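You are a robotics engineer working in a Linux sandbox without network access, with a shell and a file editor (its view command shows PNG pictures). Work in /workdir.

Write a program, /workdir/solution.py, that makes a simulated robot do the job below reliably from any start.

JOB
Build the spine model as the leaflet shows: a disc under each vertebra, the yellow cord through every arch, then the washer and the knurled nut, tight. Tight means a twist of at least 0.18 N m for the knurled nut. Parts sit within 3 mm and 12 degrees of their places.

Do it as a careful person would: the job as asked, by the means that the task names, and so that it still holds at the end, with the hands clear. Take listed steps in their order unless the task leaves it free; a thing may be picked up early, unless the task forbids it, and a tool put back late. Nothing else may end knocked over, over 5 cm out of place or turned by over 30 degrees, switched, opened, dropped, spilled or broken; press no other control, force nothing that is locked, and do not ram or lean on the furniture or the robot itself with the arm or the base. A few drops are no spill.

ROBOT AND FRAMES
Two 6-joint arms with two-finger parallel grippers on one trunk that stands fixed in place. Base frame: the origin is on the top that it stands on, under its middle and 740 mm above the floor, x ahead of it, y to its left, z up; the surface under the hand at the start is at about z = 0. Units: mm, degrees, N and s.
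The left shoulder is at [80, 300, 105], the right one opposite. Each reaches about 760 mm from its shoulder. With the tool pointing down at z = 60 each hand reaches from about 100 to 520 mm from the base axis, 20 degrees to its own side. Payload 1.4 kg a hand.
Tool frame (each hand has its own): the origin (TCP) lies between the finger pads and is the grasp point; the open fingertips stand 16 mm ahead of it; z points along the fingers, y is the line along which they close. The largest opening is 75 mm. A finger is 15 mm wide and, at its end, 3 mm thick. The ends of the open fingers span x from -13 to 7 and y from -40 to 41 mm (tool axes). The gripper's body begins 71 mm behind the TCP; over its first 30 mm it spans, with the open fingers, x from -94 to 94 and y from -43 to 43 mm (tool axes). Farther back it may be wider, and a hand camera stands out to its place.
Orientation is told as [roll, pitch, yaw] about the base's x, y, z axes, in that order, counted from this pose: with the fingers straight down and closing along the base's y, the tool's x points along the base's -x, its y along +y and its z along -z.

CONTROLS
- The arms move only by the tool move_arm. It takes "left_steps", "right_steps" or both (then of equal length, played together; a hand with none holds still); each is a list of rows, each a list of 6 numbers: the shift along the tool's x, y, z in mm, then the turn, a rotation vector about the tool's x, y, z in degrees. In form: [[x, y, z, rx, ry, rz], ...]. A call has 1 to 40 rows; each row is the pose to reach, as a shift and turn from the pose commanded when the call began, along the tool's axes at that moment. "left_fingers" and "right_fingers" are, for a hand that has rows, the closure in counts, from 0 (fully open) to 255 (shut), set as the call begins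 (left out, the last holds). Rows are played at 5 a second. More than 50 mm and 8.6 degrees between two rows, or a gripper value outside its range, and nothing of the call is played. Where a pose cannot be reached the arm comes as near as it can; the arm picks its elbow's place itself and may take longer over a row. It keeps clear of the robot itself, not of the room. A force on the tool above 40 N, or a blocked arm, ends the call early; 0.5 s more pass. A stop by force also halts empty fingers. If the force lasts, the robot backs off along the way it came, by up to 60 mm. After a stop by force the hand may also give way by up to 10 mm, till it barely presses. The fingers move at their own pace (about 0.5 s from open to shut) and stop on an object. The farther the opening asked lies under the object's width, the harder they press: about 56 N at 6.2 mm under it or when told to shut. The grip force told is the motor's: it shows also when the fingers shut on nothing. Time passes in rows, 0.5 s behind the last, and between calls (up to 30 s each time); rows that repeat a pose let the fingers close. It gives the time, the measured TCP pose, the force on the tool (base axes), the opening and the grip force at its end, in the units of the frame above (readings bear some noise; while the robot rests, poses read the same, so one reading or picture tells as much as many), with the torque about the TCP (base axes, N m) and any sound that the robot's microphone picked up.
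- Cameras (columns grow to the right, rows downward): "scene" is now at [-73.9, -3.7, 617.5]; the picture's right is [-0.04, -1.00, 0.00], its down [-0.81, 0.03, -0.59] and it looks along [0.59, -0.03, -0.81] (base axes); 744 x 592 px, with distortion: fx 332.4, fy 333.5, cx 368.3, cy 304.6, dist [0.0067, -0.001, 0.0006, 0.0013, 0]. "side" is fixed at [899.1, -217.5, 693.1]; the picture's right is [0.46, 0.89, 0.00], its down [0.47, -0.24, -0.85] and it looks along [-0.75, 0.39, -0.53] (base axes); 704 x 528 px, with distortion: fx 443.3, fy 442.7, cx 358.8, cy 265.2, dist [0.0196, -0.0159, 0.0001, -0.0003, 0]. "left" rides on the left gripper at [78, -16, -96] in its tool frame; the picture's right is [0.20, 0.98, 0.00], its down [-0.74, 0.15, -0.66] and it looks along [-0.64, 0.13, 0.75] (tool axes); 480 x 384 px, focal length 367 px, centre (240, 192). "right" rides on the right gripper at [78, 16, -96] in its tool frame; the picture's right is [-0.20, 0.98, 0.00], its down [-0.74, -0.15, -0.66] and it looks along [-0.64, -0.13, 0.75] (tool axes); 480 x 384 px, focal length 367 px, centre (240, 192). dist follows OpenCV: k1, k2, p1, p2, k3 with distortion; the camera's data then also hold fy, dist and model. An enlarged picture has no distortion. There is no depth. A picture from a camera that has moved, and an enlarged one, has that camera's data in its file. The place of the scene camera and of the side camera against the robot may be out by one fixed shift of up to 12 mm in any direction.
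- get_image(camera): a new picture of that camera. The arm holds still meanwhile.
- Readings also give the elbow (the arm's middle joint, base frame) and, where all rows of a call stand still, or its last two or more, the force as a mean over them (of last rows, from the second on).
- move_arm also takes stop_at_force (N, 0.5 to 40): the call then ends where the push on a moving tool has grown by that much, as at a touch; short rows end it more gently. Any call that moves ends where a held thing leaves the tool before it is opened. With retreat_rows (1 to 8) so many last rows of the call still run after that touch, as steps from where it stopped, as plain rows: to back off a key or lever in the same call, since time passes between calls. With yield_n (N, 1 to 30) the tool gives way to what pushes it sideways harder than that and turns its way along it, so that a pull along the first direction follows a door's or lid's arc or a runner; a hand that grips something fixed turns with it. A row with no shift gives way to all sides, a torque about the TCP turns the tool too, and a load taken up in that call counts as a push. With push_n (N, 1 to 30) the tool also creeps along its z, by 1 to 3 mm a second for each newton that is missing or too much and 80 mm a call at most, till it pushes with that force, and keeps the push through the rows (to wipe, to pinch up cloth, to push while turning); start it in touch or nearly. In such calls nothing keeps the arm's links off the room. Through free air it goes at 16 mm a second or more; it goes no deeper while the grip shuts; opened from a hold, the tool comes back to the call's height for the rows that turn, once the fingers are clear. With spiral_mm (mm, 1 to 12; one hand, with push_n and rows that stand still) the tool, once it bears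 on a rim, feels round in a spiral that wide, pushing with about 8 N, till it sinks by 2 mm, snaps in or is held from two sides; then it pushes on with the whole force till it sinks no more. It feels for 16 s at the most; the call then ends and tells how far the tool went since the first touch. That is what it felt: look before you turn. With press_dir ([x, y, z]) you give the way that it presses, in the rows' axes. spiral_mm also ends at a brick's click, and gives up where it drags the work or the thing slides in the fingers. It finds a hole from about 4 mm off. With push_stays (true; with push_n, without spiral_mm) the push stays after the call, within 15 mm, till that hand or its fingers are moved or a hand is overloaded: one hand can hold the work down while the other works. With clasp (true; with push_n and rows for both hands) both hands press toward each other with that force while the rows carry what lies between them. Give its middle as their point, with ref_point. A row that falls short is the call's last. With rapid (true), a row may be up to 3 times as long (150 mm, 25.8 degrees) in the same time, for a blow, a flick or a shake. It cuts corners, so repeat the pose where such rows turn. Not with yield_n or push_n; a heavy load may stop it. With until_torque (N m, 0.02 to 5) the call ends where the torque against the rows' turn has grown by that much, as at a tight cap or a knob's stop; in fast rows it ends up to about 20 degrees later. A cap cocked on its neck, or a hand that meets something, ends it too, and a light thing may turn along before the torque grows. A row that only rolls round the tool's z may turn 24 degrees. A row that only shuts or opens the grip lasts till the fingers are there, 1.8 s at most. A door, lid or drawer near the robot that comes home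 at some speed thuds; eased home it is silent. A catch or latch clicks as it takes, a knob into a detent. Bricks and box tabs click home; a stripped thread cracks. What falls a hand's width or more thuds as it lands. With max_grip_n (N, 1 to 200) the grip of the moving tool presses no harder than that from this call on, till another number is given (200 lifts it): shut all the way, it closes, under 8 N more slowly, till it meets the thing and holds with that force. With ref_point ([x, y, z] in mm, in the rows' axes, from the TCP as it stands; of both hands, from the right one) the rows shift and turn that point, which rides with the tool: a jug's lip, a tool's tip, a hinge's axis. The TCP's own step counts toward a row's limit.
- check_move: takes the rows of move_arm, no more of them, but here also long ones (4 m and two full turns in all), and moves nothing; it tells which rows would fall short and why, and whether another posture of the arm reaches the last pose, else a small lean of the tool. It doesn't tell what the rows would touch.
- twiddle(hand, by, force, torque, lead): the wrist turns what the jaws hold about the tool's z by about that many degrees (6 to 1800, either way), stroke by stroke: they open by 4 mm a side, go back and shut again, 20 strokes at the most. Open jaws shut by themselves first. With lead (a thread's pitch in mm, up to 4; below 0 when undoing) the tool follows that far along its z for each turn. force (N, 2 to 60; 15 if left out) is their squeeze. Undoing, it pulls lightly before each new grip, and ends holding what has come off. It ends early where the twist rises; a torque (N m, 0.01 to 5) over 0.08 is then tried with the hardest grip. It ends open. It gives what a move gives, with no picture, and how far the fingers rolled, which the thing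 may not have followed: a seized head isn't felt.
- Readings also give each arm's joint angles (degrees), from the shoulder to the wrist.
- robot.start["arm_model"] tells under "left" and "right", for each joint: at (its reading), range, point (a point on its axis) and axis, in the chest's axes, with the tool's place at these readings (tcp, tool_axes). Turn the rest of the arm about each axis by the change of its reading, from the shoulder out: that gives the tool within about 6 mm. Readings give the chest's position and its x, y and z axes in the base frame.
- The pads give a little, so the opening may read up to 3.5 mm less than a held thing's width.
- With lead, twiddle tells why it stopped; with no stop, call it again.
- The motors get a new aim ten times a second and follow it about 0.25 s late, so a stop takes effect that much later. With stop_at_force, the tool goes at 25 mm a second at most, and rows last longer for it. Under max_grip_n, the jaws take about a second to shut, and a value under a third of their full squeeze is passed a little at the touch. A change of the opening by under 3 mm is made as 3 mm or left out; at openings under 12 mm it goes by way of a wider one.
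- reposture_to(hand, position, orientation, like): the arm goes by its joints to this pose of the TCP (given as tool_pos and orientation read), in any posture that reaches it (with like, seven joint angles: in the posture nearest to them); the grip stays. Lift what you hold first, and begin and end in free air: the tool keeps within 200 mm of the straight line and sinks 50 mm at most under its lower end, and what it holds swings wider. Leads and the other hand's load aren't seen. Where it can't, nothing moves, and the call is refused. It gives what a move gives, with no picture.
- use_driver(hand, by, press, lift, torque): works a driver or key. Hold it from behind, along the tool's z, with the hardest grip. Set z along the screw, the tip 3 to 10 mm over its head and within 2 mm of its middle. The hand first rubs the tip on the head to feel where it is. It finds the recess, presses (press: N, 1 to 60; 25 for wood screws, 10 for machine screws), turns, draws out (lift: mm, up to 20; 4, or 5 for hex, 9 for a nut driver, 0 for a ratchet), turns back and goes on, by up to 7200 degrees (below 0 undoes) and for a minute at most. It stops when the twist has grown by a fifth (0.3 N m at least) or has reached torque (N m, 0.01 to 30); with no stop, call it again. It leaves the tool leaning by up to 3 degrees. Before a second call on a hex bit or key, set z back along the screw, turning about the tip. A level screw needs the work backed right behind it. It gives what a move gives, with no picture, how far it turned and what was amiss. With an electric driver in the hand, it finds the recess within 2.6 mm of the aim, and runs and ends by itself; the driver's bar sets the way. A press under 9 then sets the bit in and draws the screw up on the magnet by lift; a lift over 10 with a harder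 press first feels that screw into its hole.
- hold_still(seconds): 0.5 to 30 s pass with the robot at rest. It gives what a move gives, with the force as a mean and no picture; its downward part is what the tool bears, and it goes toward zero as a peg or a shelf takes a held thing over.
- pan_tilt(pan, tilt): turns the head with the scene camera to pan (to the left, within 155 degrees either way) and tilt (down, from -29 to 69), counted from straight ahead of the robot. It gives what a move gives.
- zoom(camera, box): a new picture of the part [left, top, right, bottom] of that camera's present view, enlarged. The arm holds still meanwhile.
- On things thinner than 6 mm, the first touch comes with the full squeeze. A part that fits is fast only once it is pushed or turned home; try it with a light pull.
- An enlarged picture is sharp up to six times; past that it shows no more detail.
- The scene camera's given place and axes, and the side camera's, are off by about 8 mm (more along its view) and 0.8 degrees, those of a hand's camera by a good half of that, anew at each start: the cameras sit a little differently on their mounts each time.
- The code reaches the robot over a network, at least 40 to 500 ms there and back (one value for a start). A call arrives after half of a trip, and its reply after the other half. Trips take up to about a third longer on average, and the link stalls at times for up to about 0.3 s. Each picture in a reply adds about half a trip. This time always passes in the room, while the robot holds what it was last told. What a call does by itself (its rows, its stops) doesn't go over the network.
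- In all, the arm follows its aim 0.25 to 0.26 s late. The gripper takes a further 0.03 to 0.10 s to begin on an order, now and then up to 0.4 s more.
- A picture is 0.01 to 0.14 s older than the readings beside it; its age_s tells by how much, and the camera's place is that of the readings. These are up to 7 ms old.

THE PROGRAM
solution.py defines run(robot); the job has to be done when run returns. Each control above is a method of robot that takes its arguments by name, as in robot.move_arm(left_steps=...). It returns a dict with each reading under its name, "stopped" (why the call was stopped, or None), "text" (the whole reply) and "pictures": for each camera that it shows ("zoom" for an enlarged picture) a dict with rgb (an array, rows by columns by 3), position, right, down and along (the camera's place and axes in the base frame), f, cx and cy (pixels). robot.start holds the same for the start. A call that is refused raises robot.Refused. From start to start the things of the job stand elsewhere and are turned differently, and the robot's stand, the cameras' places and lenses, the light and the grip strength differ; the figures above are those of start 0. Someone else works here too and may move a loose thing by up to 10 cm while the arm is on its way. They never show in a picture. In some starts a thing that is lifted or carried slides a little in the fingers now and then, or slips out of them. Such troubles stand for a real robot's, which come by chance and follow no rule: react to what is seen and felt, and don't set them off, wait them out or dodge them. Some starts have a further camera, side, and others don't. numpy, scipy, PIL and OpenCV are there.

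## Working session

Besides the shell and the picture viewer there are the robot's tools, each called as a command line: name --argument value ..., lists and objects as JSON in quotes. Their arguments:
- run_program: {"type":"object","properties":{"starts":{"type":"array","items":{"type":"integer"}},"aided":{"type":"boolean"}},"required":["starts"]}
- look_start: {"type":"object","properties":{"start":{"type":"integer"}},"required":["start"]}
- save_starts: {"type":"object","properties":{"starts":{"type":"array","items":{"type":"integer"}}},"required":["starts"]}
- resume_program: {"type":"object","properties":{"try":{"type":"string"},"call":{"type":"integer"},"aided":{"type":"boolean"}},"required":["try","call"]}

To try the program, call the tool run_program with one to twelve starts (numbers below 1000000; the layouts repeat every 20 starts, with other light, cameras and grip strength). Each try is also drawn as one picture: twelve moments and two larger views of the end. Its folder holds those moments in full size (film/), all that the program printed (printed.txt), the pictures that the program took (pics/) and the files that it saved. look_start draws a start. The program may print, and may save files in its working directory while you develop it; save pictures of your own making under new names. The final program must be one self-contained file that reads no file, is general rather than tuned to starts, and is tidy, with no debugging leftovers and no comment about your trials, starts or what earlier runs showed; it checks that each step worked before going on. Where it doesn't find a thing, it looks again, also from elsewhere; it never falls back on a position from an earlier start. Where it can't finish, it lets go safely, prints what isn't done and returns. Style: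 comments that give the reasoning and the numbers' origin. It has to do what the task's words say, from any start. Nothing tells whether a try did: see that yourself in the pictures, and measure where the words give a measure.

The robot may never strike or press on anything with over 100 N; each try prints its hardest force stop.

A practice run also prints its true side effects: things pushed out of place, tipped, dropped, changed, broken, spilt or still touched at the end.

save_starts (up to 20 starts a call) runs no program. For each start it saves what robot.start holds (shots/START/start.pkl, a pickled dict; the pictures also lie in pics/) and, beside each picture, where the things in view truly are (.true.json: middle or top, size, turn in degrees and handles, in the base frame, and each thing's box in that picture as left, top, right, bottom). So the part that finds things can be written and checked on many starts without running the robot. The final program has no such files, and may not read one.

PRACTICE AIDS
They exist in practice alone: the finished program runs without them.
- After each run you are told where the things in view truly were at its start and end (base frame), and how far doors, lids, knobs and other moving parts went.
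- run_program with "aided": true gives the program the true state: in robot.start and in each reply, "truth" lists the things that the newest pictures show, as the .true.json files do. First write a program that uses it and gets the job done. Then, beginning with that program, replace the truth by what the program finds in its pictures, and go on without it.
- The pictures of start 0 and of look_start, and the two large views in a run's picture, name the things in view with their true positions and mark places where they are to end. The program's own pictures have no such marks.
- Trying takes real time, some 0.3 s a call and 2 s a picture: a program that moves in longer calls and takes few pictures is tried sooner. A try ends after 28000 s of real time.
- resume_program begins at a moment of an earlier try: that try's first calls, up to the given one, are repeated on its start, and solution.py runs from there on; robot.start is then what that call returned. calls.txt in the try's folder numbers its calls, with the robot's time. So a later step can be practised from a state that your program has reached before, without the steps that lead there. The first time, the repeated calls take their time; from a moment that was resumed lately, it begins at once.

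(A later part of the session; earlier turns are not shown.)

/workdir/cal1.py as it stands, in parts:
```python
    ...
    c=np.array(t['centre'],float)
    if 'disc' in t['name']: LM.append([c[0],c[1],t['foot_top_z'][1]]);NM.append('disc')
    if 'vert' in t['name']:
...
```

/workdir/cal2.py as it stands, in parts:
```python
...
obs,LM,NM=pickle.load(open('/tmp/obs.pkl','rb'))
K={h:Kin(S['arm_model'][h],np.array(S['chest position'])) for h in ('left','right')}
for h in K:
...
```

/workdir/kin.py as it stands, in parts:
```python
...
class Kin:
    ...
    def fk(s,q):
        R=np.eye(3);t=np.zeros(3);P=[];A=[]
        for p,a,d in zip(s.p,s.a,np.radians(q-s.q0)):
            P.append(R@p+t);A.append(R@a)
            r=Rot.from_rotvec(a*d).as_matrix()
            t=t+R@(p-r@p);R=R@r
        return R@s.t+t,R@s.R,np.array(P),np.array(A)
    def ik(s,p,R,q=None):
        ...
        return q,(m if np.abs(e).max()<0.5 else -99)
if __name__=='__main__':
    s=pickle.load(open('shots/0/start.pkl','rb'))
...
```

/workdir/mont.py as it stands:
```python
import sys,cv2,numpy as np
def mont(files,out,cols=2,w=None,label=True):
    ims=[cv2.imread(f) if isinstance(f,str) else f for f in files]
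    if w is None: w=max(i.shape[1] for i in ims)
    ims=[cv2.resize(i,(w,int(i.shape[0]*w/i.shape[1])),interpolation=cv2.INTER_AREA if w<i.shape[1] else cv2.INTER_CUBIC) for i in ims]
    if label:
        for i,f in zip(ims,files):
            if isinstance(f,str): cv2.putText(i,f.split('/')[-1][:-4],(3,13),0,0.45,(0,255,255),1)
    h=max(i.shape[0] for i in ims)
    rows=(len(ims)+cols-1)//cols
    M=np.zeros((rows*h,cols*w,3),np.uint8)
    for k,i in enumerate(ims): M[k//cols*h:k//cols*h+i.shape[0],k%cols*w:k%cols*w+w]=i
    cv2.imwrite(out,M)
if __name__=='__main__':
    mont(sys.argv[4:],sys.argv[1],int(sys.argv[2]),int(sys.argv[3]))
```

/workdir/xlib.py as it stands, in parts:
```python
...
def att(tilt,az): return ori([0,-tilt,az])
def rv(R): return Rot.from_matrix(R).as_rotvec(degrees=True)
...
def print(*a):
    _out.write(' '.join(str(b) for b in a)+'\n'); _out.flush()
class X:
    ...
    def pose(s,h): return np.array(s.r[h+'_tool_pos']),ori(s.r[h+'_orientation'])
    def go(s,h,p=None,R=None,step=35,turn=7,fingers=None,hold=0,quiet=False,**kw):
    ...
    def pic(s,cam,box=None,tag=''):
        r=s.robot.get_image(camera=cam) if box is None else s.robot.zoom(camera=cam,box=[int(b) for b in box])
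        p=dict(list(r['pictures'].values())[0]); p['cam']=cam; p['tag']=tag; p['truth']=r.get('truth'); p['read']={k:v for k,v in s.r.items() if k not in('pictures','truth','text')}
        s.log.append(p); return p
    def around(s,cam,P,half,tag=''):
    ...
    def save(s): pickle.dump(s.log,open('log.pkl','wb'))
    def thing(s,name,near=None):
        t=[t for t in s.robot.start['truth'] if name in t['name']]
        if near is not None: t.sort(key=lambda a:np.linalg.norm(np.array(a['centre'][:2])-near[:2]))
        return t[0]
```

View /tmp/a.png

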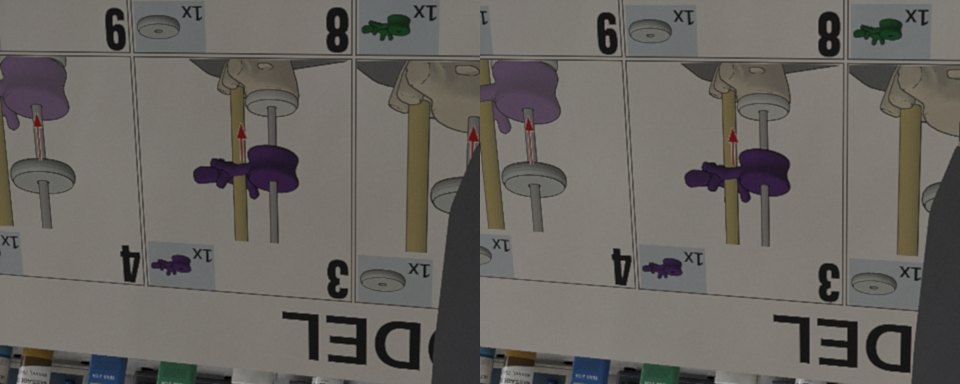

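```bash
cd /workdir
cat > e3.py <<'E'
def run(robot):
    x=X(robot)
    st=np.array(x.thing('stand')['centre'])
    for h,sg in (('left',1),('right',-1)):
        x.go(h,[390,sg*300,145],att(5,0)); x.go(h,[330,sg*300,165],att(0,0)); x.go(h,[200,sg*440,168],att(0,sg*45))
    for P in ([300,0,130],[300,150,20],[300,-150,20],[430,130,20],[430,-130,20],[230,200,20],[250,-200,20]): x.around('scene',P,130 if P[2]>100 else 90,'sc')
    for P in ([300,0,130],[300,150,20],[300,-150,20],[430,-130,20]): x.around('side',P,130 if P[2]>100 else 110,'si')
    for h,sg,names in (('left',1,('blue','orange','disc','washer')),('right',-1,('green','red','purple','nut'))):
        x.go(h,[280,sg*250,160],att(0,0))
        for n in names:
            c=np.array(x.thing(n,np.array([311,236]))['centre'])
            az=-sg*25
            d=np.array([np.cos(np.radians(az)),np.sin(np.radians(az)),0])
            if n in('nut','purple'): 
                x.go(h,[380,-190,110],att(10,az))
                if n=='purple': x.go(h,c*[1,1,0]+[0,0,90]+d*10,att(3,az))
                else: x.go(h,c*[1,1,0]+[0,0,75]-d*0,att(15,az))
            elif n=='washer': x.go(h,c*[1,1,0]+[0,0,75],att(5,az))
            else: x.go(h,c*[1,1,0]+[0,0,90]+d*15,att(0,az))
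            x.around(h,c,58 if n not in('nut','washer','disc') else 35,n)
            if n in('blue','red','disc','nut','washer','purple'):
                p,R=x.cmd[h]
                x.go(h,c*[1,1,0]+[0,0,70]-d*15,att(42,az))
                x.around(h,c,45 if n not in('nut','washer','disc') else 35,n+'s')
                x.go(h,p,R)
        x.go(h,[300,sg*200,130],att(10,-sg*30))
        for az,z in ((-45,240),(-25,240),(-65,240),(-45,110)):
            az*=sg; d=np.array([np.cos(np.radians(az)),np.sin(np.radians(az)),0])
            x.go(h,st*[1,1,0]+[0,0,z]-d*70,att(42,az)); x.pic(h,tag='rod'); x.around(h,st*[1,1,0]+[10,0,z-10 if z>200 else 70],45,'rodz')
        x.go(h,[260,sg*200,160],att(10,-sg*30))
        x.go(h,[200,sg*440,168],att(0,sg*45))
    x.save()
E
cat xlib.py e3.py > solution.py
```

```text
(no output)
```

run_program --starts '[3]' --aided true

```text
start 3: the program ran to its end; ended at 92 s after 85 calls; force stops 0; side effects: none; picture: runs/006_start3/film.png
truly, at the start (base frame, mm): spine stand middle [294.0, 6.0, 129.0], turned -82.0 degrees; spinal disc middle [267.0, 107.0, 14.0], turned 101.0 degrees; purple vertebra middle [431.0, -187.0, 22.0], turned -72.0 degrees; spinal disc middle [311.0, 236.0, 14.0], turned -82.0 degrees; blue vertebra middle [351.0, 136.0, 22.0], turned -92.0 degrees; spinal disc middle [434.0, 169.0, 14.0], turned 12.0 degrees; green vertebra middle [263.0, -139.0, 22.0], turned -77.0 degrees; spinal disc middle [235.0, -239.0, 14.0], turned -82.0 degrees; orange vertebra middle [215.0, 206.0, 22.0], turned -90.0 degrees; spinal disc middle [324.0, -224.0, 14.0], turned -82.0 degrees; red vertebra middle [370.0, -109.0, 22.0], turned -88.0 degrees; thick washer middle [415.0,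 99.0, 12.0], turned -82.0 degrees; knurled nut middle [435.0, -40.0, 18.0], turned -82.0 degrees; muscle stimulator middle [330.0, -374.0, 59.0], turned 6.0 degrees; blue shorts middle [455.0, 449.0, 33.0], its own corners (two of the hem, then the upper outer ends) [[507.0, 446.0, 1.0], [487.0, 564.0, 1.0], [378.0, 565.0, 5.0], [369.0, 414.0, 3.0]], the middle of its top edge [429.0, 525.0, 1.0], 19% lying open; green lead middle [468.0, -447.0, 13.0]
truly, at the end (base frame, mm): spine stand middle [294.0, 6.0, 129.0], turned -82.0 degrees; spinal disc middle [267.0, 107.0, 14.0], turned 101.0 degrees; purple vertebra middle [431.0, -187.0, 22.0], turned -72.0 degrees; spinal disc middle [311.0, 236.0, 14.0], turned -82.0 degrees; blue vertebra middle [341.0, 165.0, 22.0], turned -90.0 degrees; spinal disc middle [434.0, 169.0, 14.0], turned 12.0 degrees; green vertebra middle [263.0, -139.0, 22.0], turned -77.0 degrees; spinal disc middle [235.0, -239.0, 14.0], turned -82.0 degrees; orange vertebra middle [215.0, 206.0, 22.0], turned -90.0 degrees; spinal disc middle [324.0, -224.0, 14.0], turned -82.0 degrees; red vertebra middle [370.0, -109.0, 22.0], turned -88.0 degrees; thick washer middle [415.0, 99.0, 12.0], turned -82.0 degrees; knurled nut middle [435.0, -40.0, 18.0], turned -82.0 degrees; green plug middle [241.0, -473.0, 17.0], turned 97.0 degrees; yellow plug middle [245.0, -504.0, 17.0], turned 97.0 degrees; muscle stimulator middle [330.0, -374.0, 59.0], turned 6.0 degrees
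```

```bash
cd /workdir; R=$(ls -d runs/* | tail -1); grep -c . $R/out.txt; grep STOP $R/out.txt; sed 's/.*err//; s/F .*//' $R/out.txt | tr -d '[]' | awk '{if ($1^2+$2^2+$3^2>36) print NR,$0}'; python3 - <<E
import pickle
from mont import mont
L=pickle.load(open('$R/log.pkl','rb'))
print([(i,p['tag']) for i,p in enumerate(L)])
mont([p['rgb'][::-1,::-1,::-1].copy() for p in L if p['cam'] in('left','right') and not p['tag'].startswith('rod')]+[p['rgb'][::-1,::-1,::-1].copy() for p in L if p['tag']=='rodz'][:6],'/tmp/a.png',5,320)
E
```

```text
44
5   7.3  1.1 -0.9  0.3 -0.5 -0.2 
6   4.3 -3.8  2.7 -0.85  0.   -0.1  
19  -1.   3.8 -7.5  1.31  1.09 -0.47 
25  -6.6  0.7 -0.5 0.2 0.6 0.4 
39  -2.3 -1.2 -7.4 -1.33  1.21  0.43 
42  -0.6 -0.3  6.5 0.53 0.1  0.4  
[(0, 'sc'), (1, 'sc'), (2, 'sc'), (3, 'sc'), (4, 'sc'), (5, 'sc'), (6, 'sc'), (7, 'si'), (8, 'si'), (9, 'si'), (10, 'si'), (11, 'blue'), (12, 'blues'), (13, 'orange'), (14, 'disc'), (15, 'discs'), (16, 'washer'), (17, 'washers'), (18, 'rod'), (19, 'rodz'), (20, 'rod'), (21, 'rodz'), (22, 'rod'), (23, 'rodz'), (24, 'rod'), (25, 'rodz'), (26, 'green'), (27, 'red'), (28, 'reds'), (29, 'purple'), (30, 'purples'), (31, 'nut'), (32, 'nuts'), (33, 'rod'), (34, 'rodz'), (35, 'rod'), (36, 'rodz'), (37, 'rod'), (38, 'rodz'), (39, 'rod'), (40, 'rodz')]
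```

View /tmp/a.png

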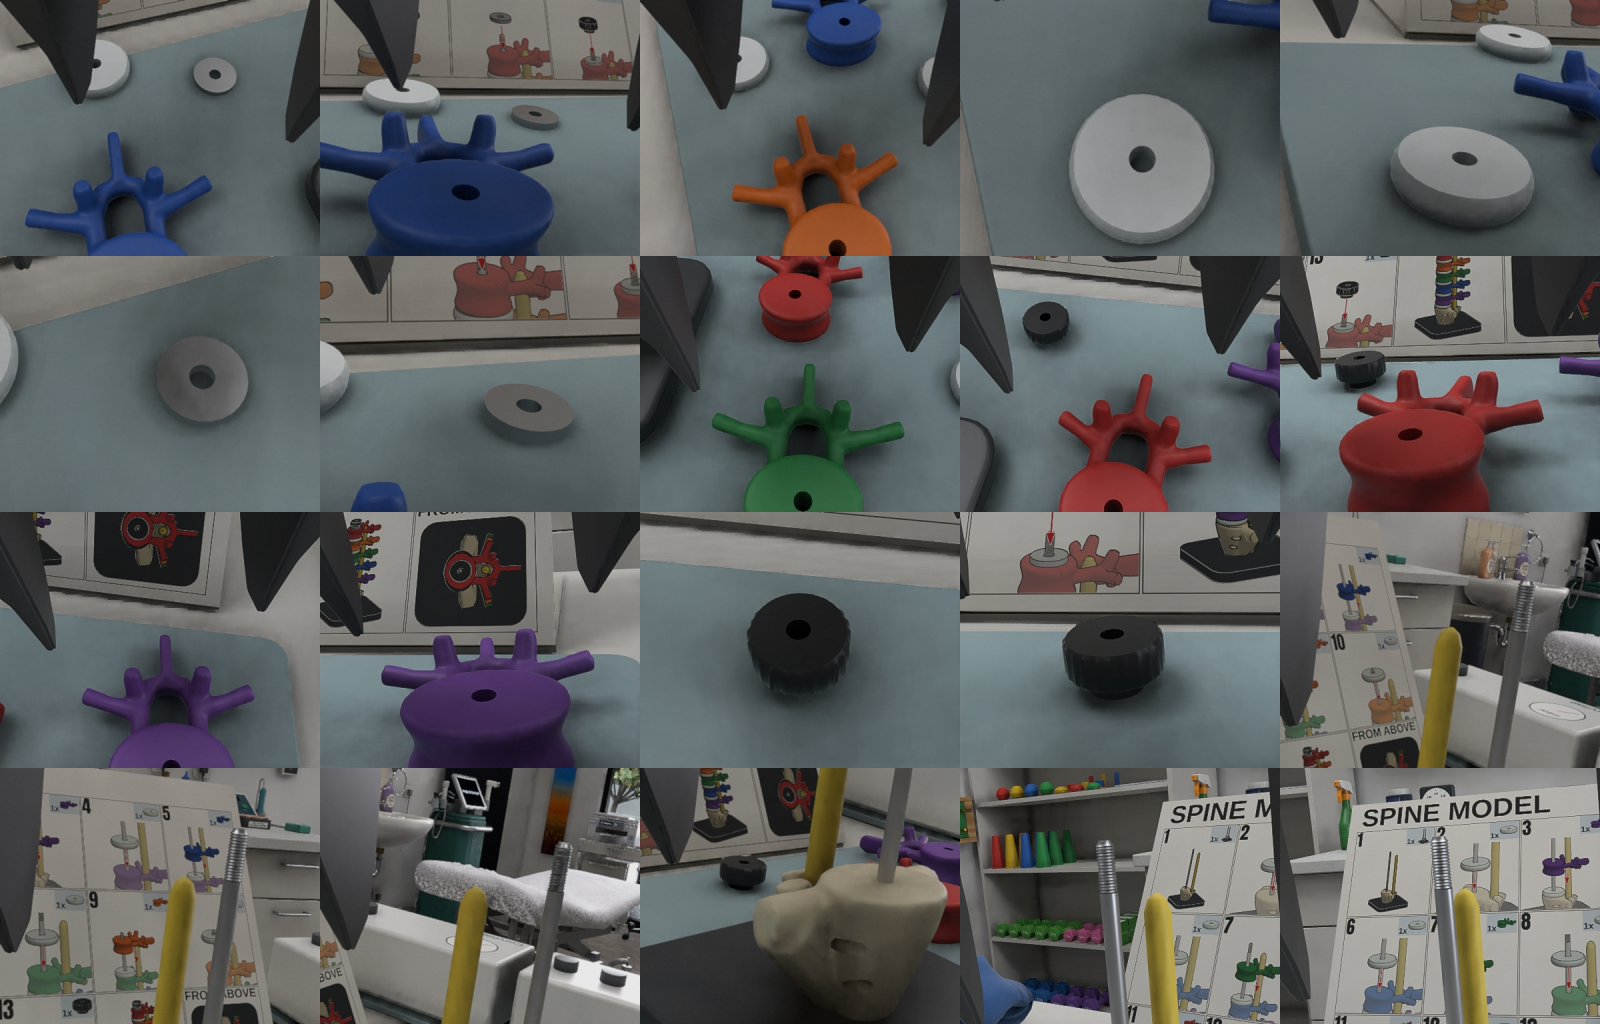

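```bash
cd /workdir; cat > geo.py <<'E'
import pickle,cv2,numpy as np,json
from scipy.spatial.transform import Rotation as Rot
from scipy.optimize import least_squares
from scipy import ndimage as ni
np.set_printoptions(precision=2,suppress=True,linewidth=200)
class V:
    def __init__(s,p):
        s.rgb=p['rgb'];s.C=np.array(p['position'],float);s.R=Rot.from_matrix(np.c_[p['right'],p['down'],p['along']]).as_matrix();s.f=p['f'];s.c=np.array([p['cx'],p['cy']])-.5
    def pr(s,X):
        d=(np.asarray(X,float)-s.C)@s.R; return s.c+s.f*d[...,:2]/d[...,2:]
    def ray(s,uv): return s.R@np.r_[(np.array(uv)-s.c)/s.f,1]
    def plane(s,uv,z): r=s.ray(uv); return s.C+r*(z-s.C[2])/r[2]
    def warp(s,O,ex,ey,w,h,k):
        gx,gy=np.meshgrid((np.arange(w*k)-w*k/2)/k,(np.arange(h*k)-h*k/2)/k)
        uv=s.pr(O+gx[...,None]*ex+gy[...,None]*ey).astype(np.float32)
        return cv2.remap(s.rgb,uv[...,0],uv[...,1],cv2.INTER_CUBIC)
def hole(v,X,rad=14):
    uv=v.pr(X); k=v.f/np.linalg.norm(X-v.C); r=int(rad*k)
    u0,v0=int(uv[0])-r,int(uv[1])-r
    if u0<0 or v0<0 or u0+2*r>=v.rgb.shape[1] or v0+2*r>=v.rgb.shape[0]: return None
    g=np.log(v.rgb.max(2).astype(np.float32)+12); n=int(11*k)|1
    d=(cv2.morphologyEx(g,cv2.MORPH_CLOSE,cv2.getStructuringElement(cv2.MORPH_ELLIPSE,(n,n)))-g)
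    lab,_=ni.label(d>0.25); best=None
    for i,sl in enumerate(ni.find_objects(lab)):
        y,x=np.nonzero(lab[sl]==i+1); x=x+sl[1].start;y=y+sl[0].start
        if len(x)<12*k*k or len(x)>70*k*k or np.hypot(x.mean()-uv[0],y.mean()-uv[1])>r: continue
        ev=np.linalg.eigvalsh(np.cov(x,y)); fill=len(x)/(4*np.pi*np.sqrt(ev.prod()))
        if fill>.93 and ev[1]/ev[0]<4: best=np.array([x.mean(),y.mean(),4*np.sqrt(ev[1])/k])
    return best
if __name__=='__main__':
    L=pickle.load(open('runs/006_start3/log.pkl','rb'))
    T=json.load(open('shots/3/pics/000_scene.true.json'))['things']
    LM=[];N=[]
    for t in T:
        c=np.array(t['centre'],float)
        if any(w in t['name'] for w in('disc','wash','nut')): LM.append([c[0],c[1],t['foot_top_z'][1]]);N.append(t['name'])
        if 'vert' in t['name']:
            a=np.radians(t['yaw']+90); LM.append([c[0]-26.5*np.cos(a),c[1]-26.5*np.sin(a),32]);N.append(t['name'])
    LM=np.array(LM); Vs=[V(p) for p in L[:11]]; obs=[]
    for k,v in enumerate(Vs):
        for i,X in enumerate(LM):
            h=hole(v,X,22)
            if h is not None: obs.append((k,i,h))
    print([(k,N[i][:3],round(h[2],1)) for k,i,h in obs])
    def cams(x):
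        W=[V(p) for p in L[:11]]
        for k,v in enumerate(W):
            y=x[:6] if k<7 else x[6:12]; v.C=v.C+y[:3]; v.R=Rot.from_rotvec(y[3:],degrees=True).as_matrix()@v.R
        return W
    sig=np.array([[4,4,4] if 'vert' in n else [.3,.3,.3] for n in N])
    def res(x):
        W=cams(x); lm=LM+x[12:].reshape(-1,3)
        return np.r_[np.concatenate([(W[k].pr(lm[i])-h[:2])/.5 for k,i,h in obs]),x[:12]/np.tile([8,8,8,.6,.6,.6],2),x[12:]/sig.ravel()]
    f=least_squares(res,np.zeros(12+LM.size),loss='cauchy',f_scale=2); print(f.x[:12],np.abs(f.fun[:2*len(obs)]).reshape(-1,2).max(1).round(1))
    lm=LM+f.x[12:].reshape(-1,3)
    for n,a,b in zip(N,lm,LM): print(n,a,a-b)
    W=cams(f.x); pickle.dump(([(v.C,v.R) for v in W],lm,N),open('/tmp/geo.pkl','wb'))
    from mont import mont
    ims=[]
    for t in T:
        if 'vert' in t['name']:
            i=N.index(t['name']); a=np.radians(t['yaw']+90); eu=np.array([np.cos(a),np.sin(a),0]); ev=np.array([np.sin(a),-np.cos(a),0])
            for grp in (W[1:7],W[8:11]):
                v=min(grp,key=lambda v:np.abs(v.pr(lm[i]+25*eu)-[360,280]).max())
                im=v.warp(lm[i]+25*eu-[0,0,0],ev,-eu,100,110,3)[:,:,::-1].copy()
                for g in range(-50,51,10):
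                    for u in range(-30,81,10): cv2.circle(im,(150+3*g,165-3*(u-25)),1,(255,255,255) if g*u else (0,255,255),-1)
                ims.append(im)
    mont(ims[0::2]+ims[1::2],'/tmp/a.png',5,300)
E
python3 geo.py
```

```text
[(0, 'spi', np.float64(8.0)), (0, 'blu', np.float64(8.0)), (0, 'spi', np.float64(8.0)), (0, 'gre', np.float64(8.5)), (0, 'red', np.float64(8.0)), (0, 'thi', np.float64(8.0)), (0, 'knu', np.float64(7.2)), (1, 'spi', np.float64(8.1)), (1, 'spi', np.float64(8.6)), (1, 'blu', np.float64(8.0)), (2, 'gre', np.float64(8.4)), (2, 'spi', np.float64(8.7)), (2, 'red', np.float64(8.0)), (3, 'spi', np.float64(7.9)), (3, 'thi', np.float64(7.7)), (4, 'pur', np.float64(8.3)), (4, 'red', np.float64(7.9)), (4, 'knu', np.float64(7.0)), (5, 'spi', np.float64(8.5)), (5, 'ora', np.float64(9.0)), (6, 'gre', np.float64(8.5)), (6, 'spi', np.float64(9.3)), (6, 'spi', np.float64(8.7)), (7, 'spi', np.float64(8.2)), (7, 'blu', np.float64(8.1)), (7, 'gre', np.float64(8.0)), (7, 'ora', np.float64(7.9)), (8, 'spi', np.float64(7.8)), (8, 'spi', np.float64(8.5)), (8, 'blu', np.float64(7.9)), (8, 'ora', np.float64(7.8)), (9, 'gre', np.float64(7.9)), (9, 'spi', np.float64(8.4)), (9, 'spi', np.float64(8.6)), (9, 'red', np.float64(8.1)), (10, 'pur', np.float64(8.9)), (10, 'spi', np.float64(8.6)), (10, 'red', np.float64(8.0)), (10, 'knu', np.float64(7.4))]
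[  4.67 -12.05 -12.63   0.38   0.1    0.51   7.02  -4.7   -1.5   -0.23   0.12   0.07] [0.3 0.3 0.1 0.4 0.3 0.7 0.5 0.7 0.1 0.2 0.4 0.3 0.4 0.1 0.4 0.2 0.5 0.1 0.4 0.  0.4 0.1 0.2 0.1 0.2 0.1 0.1 0.1 0.1 0.1 0.1 0.1 0.1 0.1 0.1 0.2 0.1 0.2 0.2]
spinal disc [266.99 107.6   17.96] [-0.01  0.6  -0.04]
purple vertebra [ 405.88 -195.38   33.01] [ 0.08 -0.19  1.01]
spinal disc [310.89 235.85  17.9 ] [-0.11 -0.15 -0.1 ]
blue vertebra [324.54 136.81  32.89] [ 0.03 -0.12  0.89]
spinal disc [434.   169.01  18.  ] [0.   0.01 0.  ]
green vertebra [ 237.24 -144.97   32.93] [ 0.06 -0.01  0.93]
spinal disc [ 235.08 -239.13   18.05] [ 0.08 -0.13  0.05]
orange vertebra [188.74 205.85  32.97] [ 0.24 -0.15  0.97]
spinal disc [ 323.92 -223.95   17.96] [-0.08  0.05 -0.04]
red vertebra [ 343.54 -110.09   32.97] [ 0.03 -0.16  0.97]
thick washer [415.29  98.86  14.18] [ 0.29 -0.14  0.18]
knurled nut [434.87 -39.93  24.95] [-0.13  0.07 -0.05]
```

View /tmp/a.png

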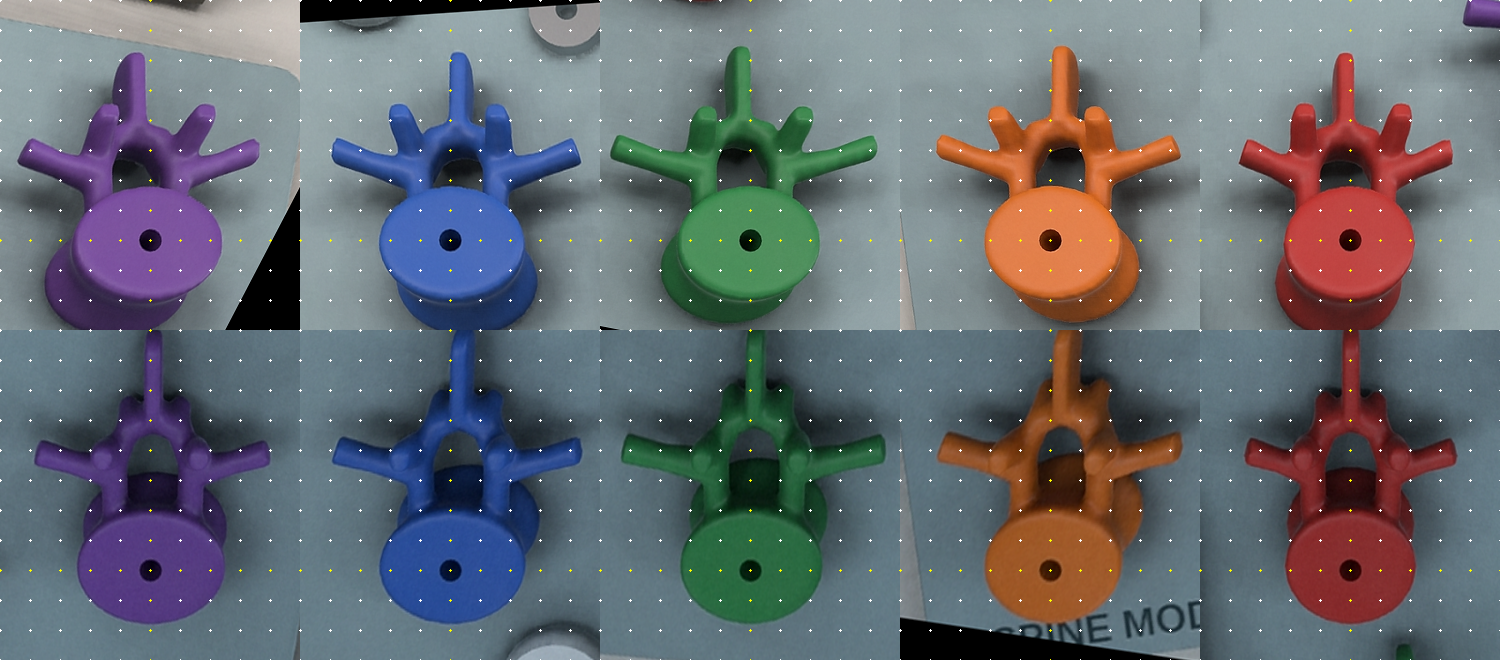

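```bash
cd /workdir; cat > geo2.py <<'E'
from geo import *
from mont import mont
L=pickle.load(open('runs/006_start3/log.pkl','rb')); P,lm,N=pickle.load(open('/tmp/geo.pkl','rb'))
W=[V(p) for p in L[:11]]
for v,(C,R) in zip(W,P): v.C,v.R=C,R
T=json.load(open('shots/3/pics/000_scene.true.json'))['things']
HUE=dict(purple=138,blue=109,green=68,orange=11,red=0)
def caps(x):
    a,b,v1,u2,v2,z1,r1,u3,z3,r3,u4,z4,z5,r4,u6,v6,z6,r6,u7,v7,z7,r7,u8,v8,z8=x
    C=[]
    for s in(1,-1):
        C+=[([12,s*v1,z1],[u2,s*v2,z1],r1),([u2,s*v2,z1],[u3,0,z3],r3),([u2,s*v2,z1],[u6,s*v6,z6],r6),([u2,s*v2,z1],[u7,s*v7,z7],r7),([u3,s*4,z3],[u8,s*v8,z8],r7)]
    C+=[([u3,0,z3],[u4,0,z4],r4),([u3,0,z3],[u4,0,z5],r4)]
    return C
def sd(x,o,D):
    out=[]
    for p,q,r in caps(x):
        t=np.linspace(0,1,25)[:,None]; S=np.array(p)*(1-t)+np.array(q)*t-o
        out.append(np.sqrt(np.maximum((S**2).sum(1)[None]-(D@S.T)**2,0)).min(1)-r)
    th=np.linspace(0,2*np.pi,240)
    for z,k in((1,0),(22,0),(11.5,2.5),(6,1.7),(17,1.7)):
        S=np.c_[(x[1]-1-k)*np.cos(th),(x[0]-1-k)*np.sin(th),0*th+z]-o
        d=np.sqrt(np.maximum((S**2).sum(1)[None]-(D@S.T)**2,0)).min(1)
        Q=o+D*((z-o[2])/D[:,2:]); ins=(Q[:,0]/(x[1]-1-k))**2+(Q[:,1]/(x[0]-1-k))**2<1
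        out.append(np.where(ins,-d,d)-1)
    return np.min(out,0)
x0=np.array([24,18.5,12,30,13,15,4,45,13,4,68,14,8,3.5,33,38,17,3.5,39,16,23,3.5,48,8,5.])
for t in T:
    if 'vert' not in t['name']: continue
    i=N.index(t['name']); a=np.radians(t['yaw']+90); Rv=Rot.from_euler('z',a).as_matrix(); O=lm[i]-[0,0,23]; D=[]
    for grp in (W[1:7],W[8:11]):
        v=min(grp,key=lambda v:np.abs(v.pr(O+25*Rv[:,0])-[360,280]).max())
        hsv=cv2.cvtColor(cv2.GaussianBlur(v.rgb,(0,0),.7),cv2.COLOR_RGB2HSV).astype(int); dh=np.abs((hsv[...,0]-HUE[t['name'].split()[0]]+90)%180-90)
        m=(dh<14)&(hsv[...,1]>(140 if 'blue' in t['name'] else 90)); lab,_=ni.label(m); uv=v.pr(O+[0,10,23]).astype(int); m=lab==lab[uv[1],uv[0]]
        c=max(cv2.findContours(m.astype(np.uint8),cv2.RETR_EXTERNAL,cv2.CHAIN_APPROX_NONE)[0],key=len)[::3,0]
        d=np.array([v.ray(p) for p in c]); d/=np.linalg.norm(d,axis=1)[:,None]; D.append(((v.C-O)@Rv,d@Rv))
    f=least_squares(lambda x:np.r_[np.concatenate([sd(x,o,d)+.15 for o,d in D])/.4,(x-x0)/3],x0,loss='soft_l1',max_nfev=25)
    print(t['name'],f.x.round(1).tolist(),np.median(np.abs(f.fun))*.4)
print('a,b,v1,u2,v2,z1,r1,u3,z3,r3,u4,z4,z5,r4,u6,v6,z6,r6,u7,v7,z7,r7,u8,v8,z8')
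ims=[]
O=np.array([294,6,130.])
for v in(W[0],W[7]):
    d=O-v.C; ex=np.cross(d,[0,0,1]); ex/=np.linalg.norm(ex); print(ex)
    im=v.warp(O,ex,np.array([0,0,-1.]),160,280,3)[:,:,::-1].copy()
    for g in range(-80,81,10):
        for z in range(0,271,10): cv2.circle(im,(240+3*g,420-3*(z-130)),1,(255,255,255) if g and z%50 else (0,0,255),-1)
    ims.append(im)
im=W[0].warp(np.array([312,9,10.]),np.array([np.sin(.1396),-np.cos(.1396),0]),-np.array([np.cos(.1396),np.sin(.1396),0]),240,420,2)[:,:,::-1].copy(); ims.append(im)
mont(ims,'/tmp/a.png',3,480)
E
python3 geo2.py
```

```text
purple vertebra [24.5, 18.1, 14.9, 28.1, 16.3, 14.1, 1.7, 44.0, 11.9, 5.4, 66.7, 13.1, 6.8, 3.1, 33.9, 36.3, 16.0, 3.4, 39.7, 15.8, 24.3, 3.8, 41.5, 8.7, 4.6] 0.19655063819229504
blue vertebra [24.0, 18.0, 12.5, 27.8, 15.7, 14.1, 2.7, 44.4, 9.4, 5.8, 67.1, 12.0, 7.2, 3.2, 33.9, 38.3, 15.9, 3.5, 39.8, 15.8, 23.9, 3.8, 44.0, 9.3, 7.5] 0.1989668418620015
green vertebra [23.6, 18.4, 13.6, 27.4, 15.2, 14.1, 2.8, 43.6, 9.7, 6.5, 66.7, 13.3, 7.6, 3.3, 33.9, 41.1, 16.0, 3.7, 39.5, 15.8, 24.3, 4.0, 43.7, 8.8, 7.2] 0.2015304336108236
orange vertebra [22.7, 18.6, 15.5, 27.7, 15.9, 13.8, 1.8, 44.0, 9.3, 5.6, 66.7, 11.4, 8.1, 3.9, 34.0, 37.4, 15.9, 3.6, 39.7, 15.7, 23.9, 4.2, 43.5, 9.2, 7.1] 0.18457040038922184
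red vertebra [21.7, 18.2, 14.5, 28.3, 15.2, 14.0, 2.2, 44.0, 9.8, 5.9, 68.5, 17.3, 8.6, 2.9, 33.8, 32.3, 15.9, 3.5, 39.4, 15.9, 24.5, 4.0, 43.9, 8.5, 8.1] 0.17489096605059629
a,b,v1,u2,v2,z1,r1,u3,z3,r3,u4,z4,z5,r4,u6,v6,z6,r6,u7,v7,z7,r7,u8,v8,z8
[ 0.04 -1.    0.  ]
[ 0.16  0.99 -0.  ]
```

View /tmp/a.png

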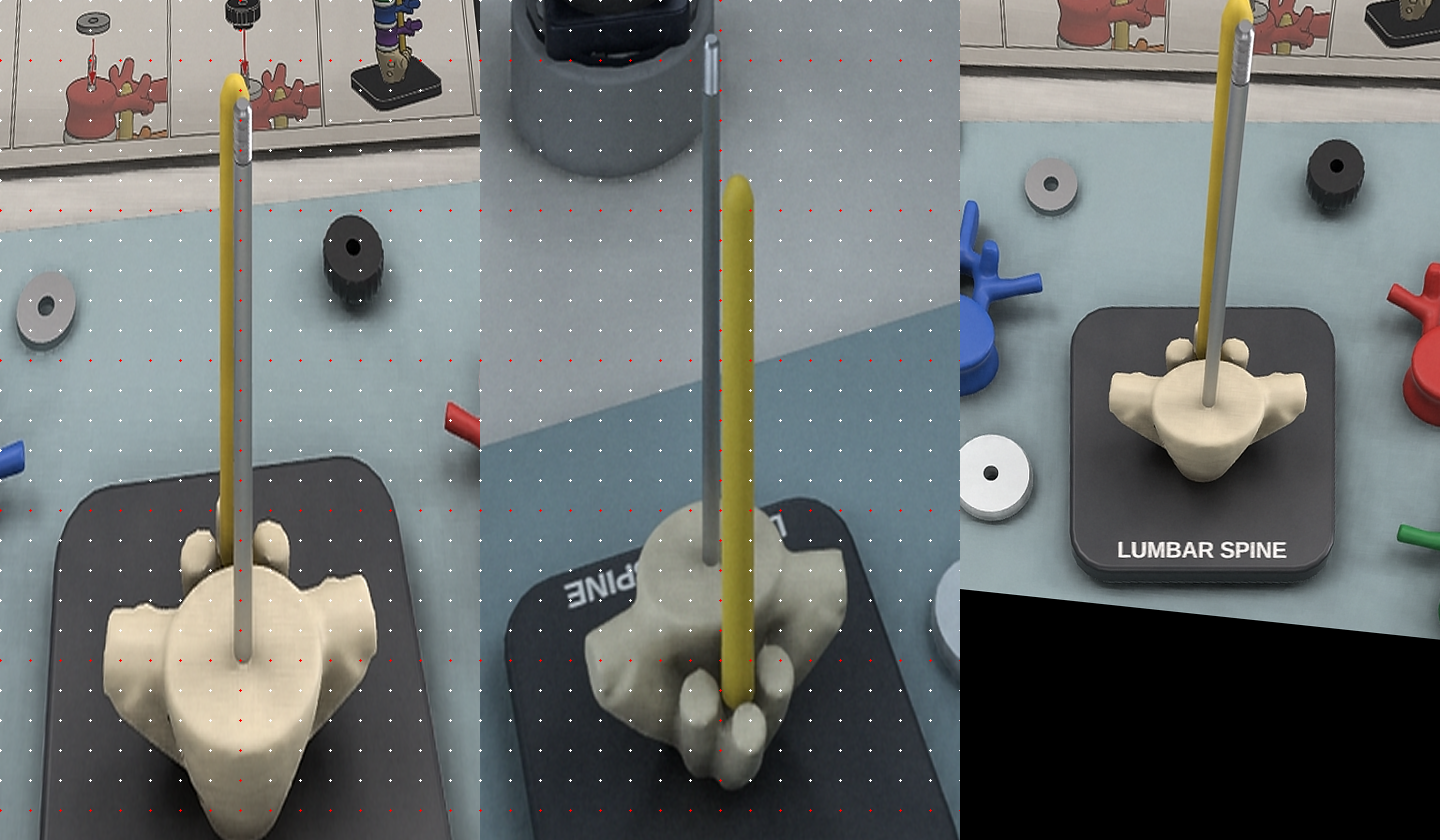

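```bash
cd /workdir
sed -n '/^class Kin/,/^if __name__/p' kin.py | grep -v '^if __name__' > /tmp/k.py
cat > e4.py <<'E'
def run(robot):
    x=X(robot); h='left'; K=Kin(robot.start['arm_model'][h],np.array(robot.start['chest position']))
    def qr():
        p,R=x.pose(h); return K.ik(p,R,np.array(x.r[h+'_joint angles'])[[0,1,3,4,5,6]])[0]
    def goq(qs):
        p0,Ra=x.cmd[h]; rows=[]
        for q in qs:
            p,R=K.fk(q)[:2]; rows.append(list(np.r_[Ra.T@(p-p0),rv(Ra.T@R)]))
        x.r=robot.move_arm(left_steps=rows); x.cmd[h]=(p,R)
    x.go(h,[340,295,150],att(0,0))
    for P,t,a in (([280,230,140],0,-20),([270,170,275],42,-35)):
        R=att(t,a); q0=K.ik(np.array(P,float),R)[0]
        x.go(h,P,R)
        t0=x.r['clock']
        x.r=robot.reposture_to(hand=h,position=P,orientation=[0,-t,a],like=list(np.insert(q0,2,0))); x.cmd[h]=(np.array(P,float),R)
        print('reposture',x.r['clock']-t0,qr()-q0,x.r['text'][:150].replace('\n','|'))
        for j in range(6):
            for s in (1,-1):
                e=np.eye(6)[j]*s*(1.5 if j<3 else 3)
                goq([q0-e*k for k in (.5,1,1,1,.7,.45,.25,.1,0)])
                p=x.pic(h,tag='b'); p['j']=(j,s); p['lag']=qr()-q0; p['axes']=K.fk(q0)[2:]
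                print(j,s,qr()-q0,x.r['left_force'])
    x.r=robot.move_arm(left_steps=[[0,-i*40,0,0,0,0] for i in range(1,2)]+[[-i*30,-40,-i*30,0,0,0] for i in range(1,9)]); print(x.r['stopped'],x.r['text'])
    x.save()
E
cat xlib.py /tmp/k.py e4.py > solution.py
```

```text
(no output)
```

run_program --starts '[3,6]'

```text
start 3: the program ran to its end; ended at 77 s after 54 calls; force stops 0; side effects: none; picture: runs/007_start3/film.png
truly, at the start (base frame, mm): spine stand middle [294.0, 6.0, 129.0], turned -82.0 degrees; spinal disc middle [267.0, 107.0, 14.0], turned 101.0 degrees; purple vertebra middle [431.0, -187.0, 22.0], turned -72.0 degrees; spinal disc middle [311.0, 236.0, 14.0], turned -82.0 degrees; blue vertebra middle [351.0, 136.0, 22.0], turned -92.0 degrees; spinal disc middle [434.0, 169.0, 14.0], turned 12.0 degrees; green vertebra middle [263.0, -139.0, 22.0], turned -77.0 degrees; spinal disc middle [235.0, -239.0, 14.0], turned -82.0 degrees; orange vertebra middle [215.0, 206.0, 22.0], turned -90.0 degrees; spinal disc middle [324.0, -224.0, 14.0], turned -82.0 degrees; red vertebra middle [370.0, -109.0, 22.0], turned -88.0 degrees; thick washer middle [415.0, 99.0, 12.0], turned -82.0 degrees; knurled nut middle [435.0, -40.0, 18.0], turned -82.0 degrees; muscle stimulator middle [330.0, -374.0, 59.0], turned 6.0 degrees; blue shorts middle [455.0, 449.0, 33.0], its own corners (two of the hem, then the upper outer ends) [[507.0, 446.0, 1.0], [487.0, 564.0, 1.0], [378.0, 565.0, 5.0], [369.0, 414.0, 3.0]], the middle of its top edge [429.0, 525.0, 1.0], 19% lying open; green lead middle [468.0, -447.0, 13.0]
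truly, at the end (base frame, mm): spine stand middle [294.0, 6.0, 129.0], turned -82.0 degrees; spinal disc middle [267.0, 107.0, 14.0], turned 101.0 degrees; purple vertebra middle [431.0, -187.0, 22.0], turned -72.0 degrees; spinal disc middle [311.0, 236.0, 14.0], turned -82.0 degrees; blue vertebra middle [351.0, 136.0, 22.0], turned -92.0 degrees; spinal disc middle [434.0, 169.0, 14.0], turned 12.0 degrees; green vertebra middle [263.0, -139.0, 22.0], turned -77.0 degrees; spinal disc middle [235.0, -239.0, 14.0], turned -82.0 degrees; orange vertebra middle [215.0, 206.0, 22.0], turned -90.0 degrees; spinal disc middle [324.0, -224.0, 14.0], turned -82.0 degrees; red vertebra middle [370.0, -109.0, 22.0], turned -88.0 degrees; thick washer middle [415.0, 99.0, 12.0], turned -82.0 degrees; knurled nut middle [435.0, -40.0, 18.0], turned -82.0 degrees; muscle stimulator middle [330.0, -374.0, 59.0], turned 6.0 degrees; green lead middle [468.0, -447.0, 13.0]; electrotherapy board middle [469.0, -450.0, 5.0], turned 6.0 degrees

start 6: the program ran to its end; ended at 70 s after 54 calls; force stops 0; side effects: none; picture: runs/007_start6/film.png
truly, at the start (base frame, mm): spine stand middle [345.0, 2.0, 129.0], turned -89.0 degrees; spinal disc middle [312.0, 121.0, 14.0], turned 40.0 degrees; purple vertebra middle [459.0, -205.0, 22.0], turned -79.0 degrees; spinal disc middle [391.0, 268.0, 14.0], turned 24.0 degrees; blue vertebra middle [416.0, 125.0, 22.0], turned -99.0 degrees; spinal disc middle [545.0, 266.0, 4.0], turned 7.0 degrees; green vertebra middle [298.0, -138.0, 22.0], turned -84.0 degrees; spinal disc middle [269.0, -229.0, 14.0], turned -90.0 degrees; orange vertebra middle [290.0, 210.0, 22.0], turned -97.0 degrees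; spinal disc middle [344.0, -265.0, 14.0], turned -61.0 degrees; red vertebra middle [407.0, -121.0, 22.0], turned -95.0 degrees; thick washer middle [472.0, 203.0, 12.0], turned -80.0 degrees; knurled nut middle [513.0, -110.0, 18.0], turned 23.0 degrees; muscle stimulator middle [360.0, -366.0, 59.0], turned 2.0 degrees; green lead middle [492.0, -451.0, 13.0]; electrotherapy board middle [493.0, -453.0, 5.0], turned 2.0 degrees
truly, at the end (base frame, mm): spine stand middle [345.0, 2.0, 129.0], turned -89.0 degrees; spinal disc middle [312.0, 121.0, 14.0], turned 40.0 degrees; purple vertebra middle [459.0, -205.0, 22.0], turned -79.0 degrees; spinal disc middle [391.0, 268.0, 14.0], turned 24.0 degrees; blue vertebra middle [416.0, 125.0, 22.0], turned -99.0 degrees; spinal disc middle [545.0, 266.0, 4.0], turned 7.0 degrees; green vertebra middle [298.0, -138.0, 22.0], turned -84.0 degrees; spinal disc middle [269.0, -229.0, 14.0], turned -90.0 degrees; orange vertebra middle [290.0, 210.0, 22.0], turned -97.0 degrees; spinal disc middle [344.0, -265.0, 14.0], turned -61.0 degrees; red vertebra middle [407.0, -121.0, 22.0], turned -95.0 degrees; thick washer middle [472.0, 203.0, 12.0], turned -80.0 degrees; knurled nut middle [513.0, -110.0, 18.0], turned 23.0 degrees; muscle stimulator middle [360.0, -366.0, 59.0], turned 2.0 degrees; green lead middle [492.0, -451.0, 13.0]; electrotherapy board middle [493.0, -453.0, 5.0], turned 2.0 degrees
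```

```bash
cd /workdir; cat > /tmp/s.py <<'E'
import sys; sys.path.insert(0,'/workdir')
from geo import *
sift=cv2.SIFT_create(contrastThreshold=.02)
for run in sys.argv[1:]:
    L=pickle.load(open(run+'/log.pkl','rb'))
    for a,b in zip(L[::2],L[1::2]):
        j=a['j'][0]; A,B=V(a),V(b)
        F=[sift.detectAndCompute(cv2.cvtColor(p['rgb'],cv2.COLOR_RGB2GRAY),(cv2.erode((p['rgb'].max(2)>60).astype(np.uint8),np.ones((5,5))))) for p in (a,b)]
        m=[p for p,q in cv2.BFMatcher().knnMatch(F[0][1],F[1][1],k=2) if p.distance<.6*q.distance]
        ua=np.array([F[0][0][x.queryIdx].pt for x in m]);ub=np.array([F[1][0][x.trainIdx].pt for x in m])
        X=np.array([A.plane(u,15) if A.ray(u)[2]<-.5 else A.C+A.ray(u)*(530-A.C[0])/A.ray(u)[0] for u in ua])
        ok=(X[:,0]<560)&(np.abs(X[:,1])<330)&(X[:,2]<280); X,ub=X[ok],ub[ok]
        P,Ax=a['axes']
        def res(d):
            r=Rot.from_rotvec(Ax[j]*d[0],degrees=True).as_matrix(); v=V(b); v.C=P[j]+r@(v.C-P[j]); v.R=r@v.R
            return (v.pr(X)-ub).ravel()
        f=least_squares(res,[0.],loss='cauchy',f_scale=.3)
        print('j',j,'read lag +/-: %.2f %.2f'%(a['lag'][j],b['lag'][j]),'backlash half %.2f'%(f.x[0]/2),'n',len(X),'res %.2f'%np.median(np.abs(f.fun)))
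E
python3 /tmp/s.py $(ls -d runs/* | tail -2); R=$(ls -d runs/* | tail -1); grep repost $R/out.txt; tail -24 $R/out.txt | cut -c1-250
```

```text
j 0 read lag +/-: -0.30 0.16 backlash half 0.16 n 100 res 0.33
j 1 read lag +/-: -0.38 0.81 backlash half -0.02 n 97 res 0.63
j 2 read lag +/-: -0.59 0.28 backlash half -0.03 n 100 res 0.20
j 3 read lag +/-: -0.79 0.55 backlash half 0.08 n 94 res 0.27
j 4 read lag +/-: -0.57 0.63 backlash half 0.18 n 101 res 0.28
j 5 read lag +/-: -0.66 0.35 backlash half 0.07 n 106 res 0.24
j 0 read lag +/-: 0.18 0.47 backlash half 0.14 n 223 res 0.25
j 1 read lag +/-: -0.53 0.48 backlash half -0.02 n 284 res 1.17
j 2 read lag +/-: -0.07 0.52 backlash half -0.02 n 258 res 0.18
j 3 read lag +/-: -0.68 0.46 backlash half -0.00 n 266 res 0.45
j 4 read lag +/-: -0.53 0.42 backlash half 0.09 n 266 res 0.16
j 5 read lag +/-: -0.78 0.88 backlash half 0.43 n 258 res 0.47
j 0 read lag +/-: -0.41 0.13 backlash half 0.16 n 92 res 0.25
j 1 read lag +/-: -0.87 0.52 backlash half 0.04 n 110 res 0.86
j 2 read lag +/-: -0.38 0.58 backlash half -0.01 n 106 res 0.34
j 3 read lag +/-: -0.90 0.52 backlash half 0.07 n 91 res 0.68
j 4 read lag +/-: -0.76 0.64 backlash half 0.12 n 103 res 0.62
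j 5 read lag +/-: -0.57 0.51 backlash half 0.09 n 93 res 0.21
j 0 read lag +/-: -0.09 0.05 backlash half 0.13 n 255 res 0.20
j 1 read lag +/-: -0.48 0.30 backlash half 0.01 n 298 res 0.53
j 2 read lag +/-: 0.03 0.96 backlash half -0.01 n 280 res 1.05
j 3 read lag +/-: -0.68 0.72 backlash half 0.05 n 264 res 0.33
j 4 read lag +/-: -0.58 0.67 backlash half 0.13 n 259 res 0.25
j 5 read lag +/-: -0.72 0.33 backlash half -0.15 n 295 res 0.57
reposture 0.8000000000000003 [-0.27  0.77 -0.64  0.68 -0.38  0.33] clock: 3.1|left_tool_pos: [280.1, 229.7, 140.0]|left_orientation: [-0.4, 0.8, -19.4]|left_force: [0.7, -1.5, 0.6]|left_torque: [-0.01, 0.06, 0.03]|lef
reposture 0.8999999999999986 [0.08 0.39 0.39 0.72 0.17 0.36] clock: 37.5|left_tool_pos: [268.2, 170.9, 269.6]|left_orientation: [-0.3, -40.5, -34.5]|left_force: [-0.6, 0.2, -0.7]|left_torque: [0.07, 0.0, 0.03]|l
5 1 [-0.01  0.03  0.4   0.27 -0.16 -0.72] [0.0, 0.9, -1.6]
5 -1 [-0.2   0.02  0.41  0.28 -0.23  0.33] [0.1, -0.2, -0.5]
None clock: 70.4
left_tool_pos: [252.4, 134.7, 358.8]
left_orientation: [-0.1, -42.2, -35.2]
left_force: [-0.9, -0.5, -2.6]
left_torque: [-0.03, 0.0, -0.02]
left_width: 75.0
left_grasp_force: 0.1
left_joint angles: [43.0, -10.1, 0.0, 60.7, 87.4, 95.2, 5.8]
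left_elbow: [41.0, 317.9, 365.1]
left hand out of reach, approached as far as the arm can: row 4 (row 4: joint 4 at its end (1 is at the shoulder); short by 42.0 mm and 0.0 degrees)
right_tool_pos: [397.5, -295.0, 120.8]
right_orientation: [0.6, 1.3, -0.1]
right_force: [-0.4, 0.4, 0.2]
right_torque: [-0.01, -0.03, 0.01]
right_width: 75.0
right_grasp_force: 0.0
right_joint angles: [0.5, 25.9, 0.0, 73.8, 81.5, 89.4, 0.6]
right_elbow: [194.9, -299.1, 341.9]
left joints allow a turn about the tool's z of: [130.0, -120.0]
chest position: [0.1, 0.0, 104.9]
chest axes: [[1.0, 0.0, 0.0], [0.0, 1.0, 0.0], [0.0, 0.0, 1.0]]
head pan, tilt: [5.7, 42.3]
```

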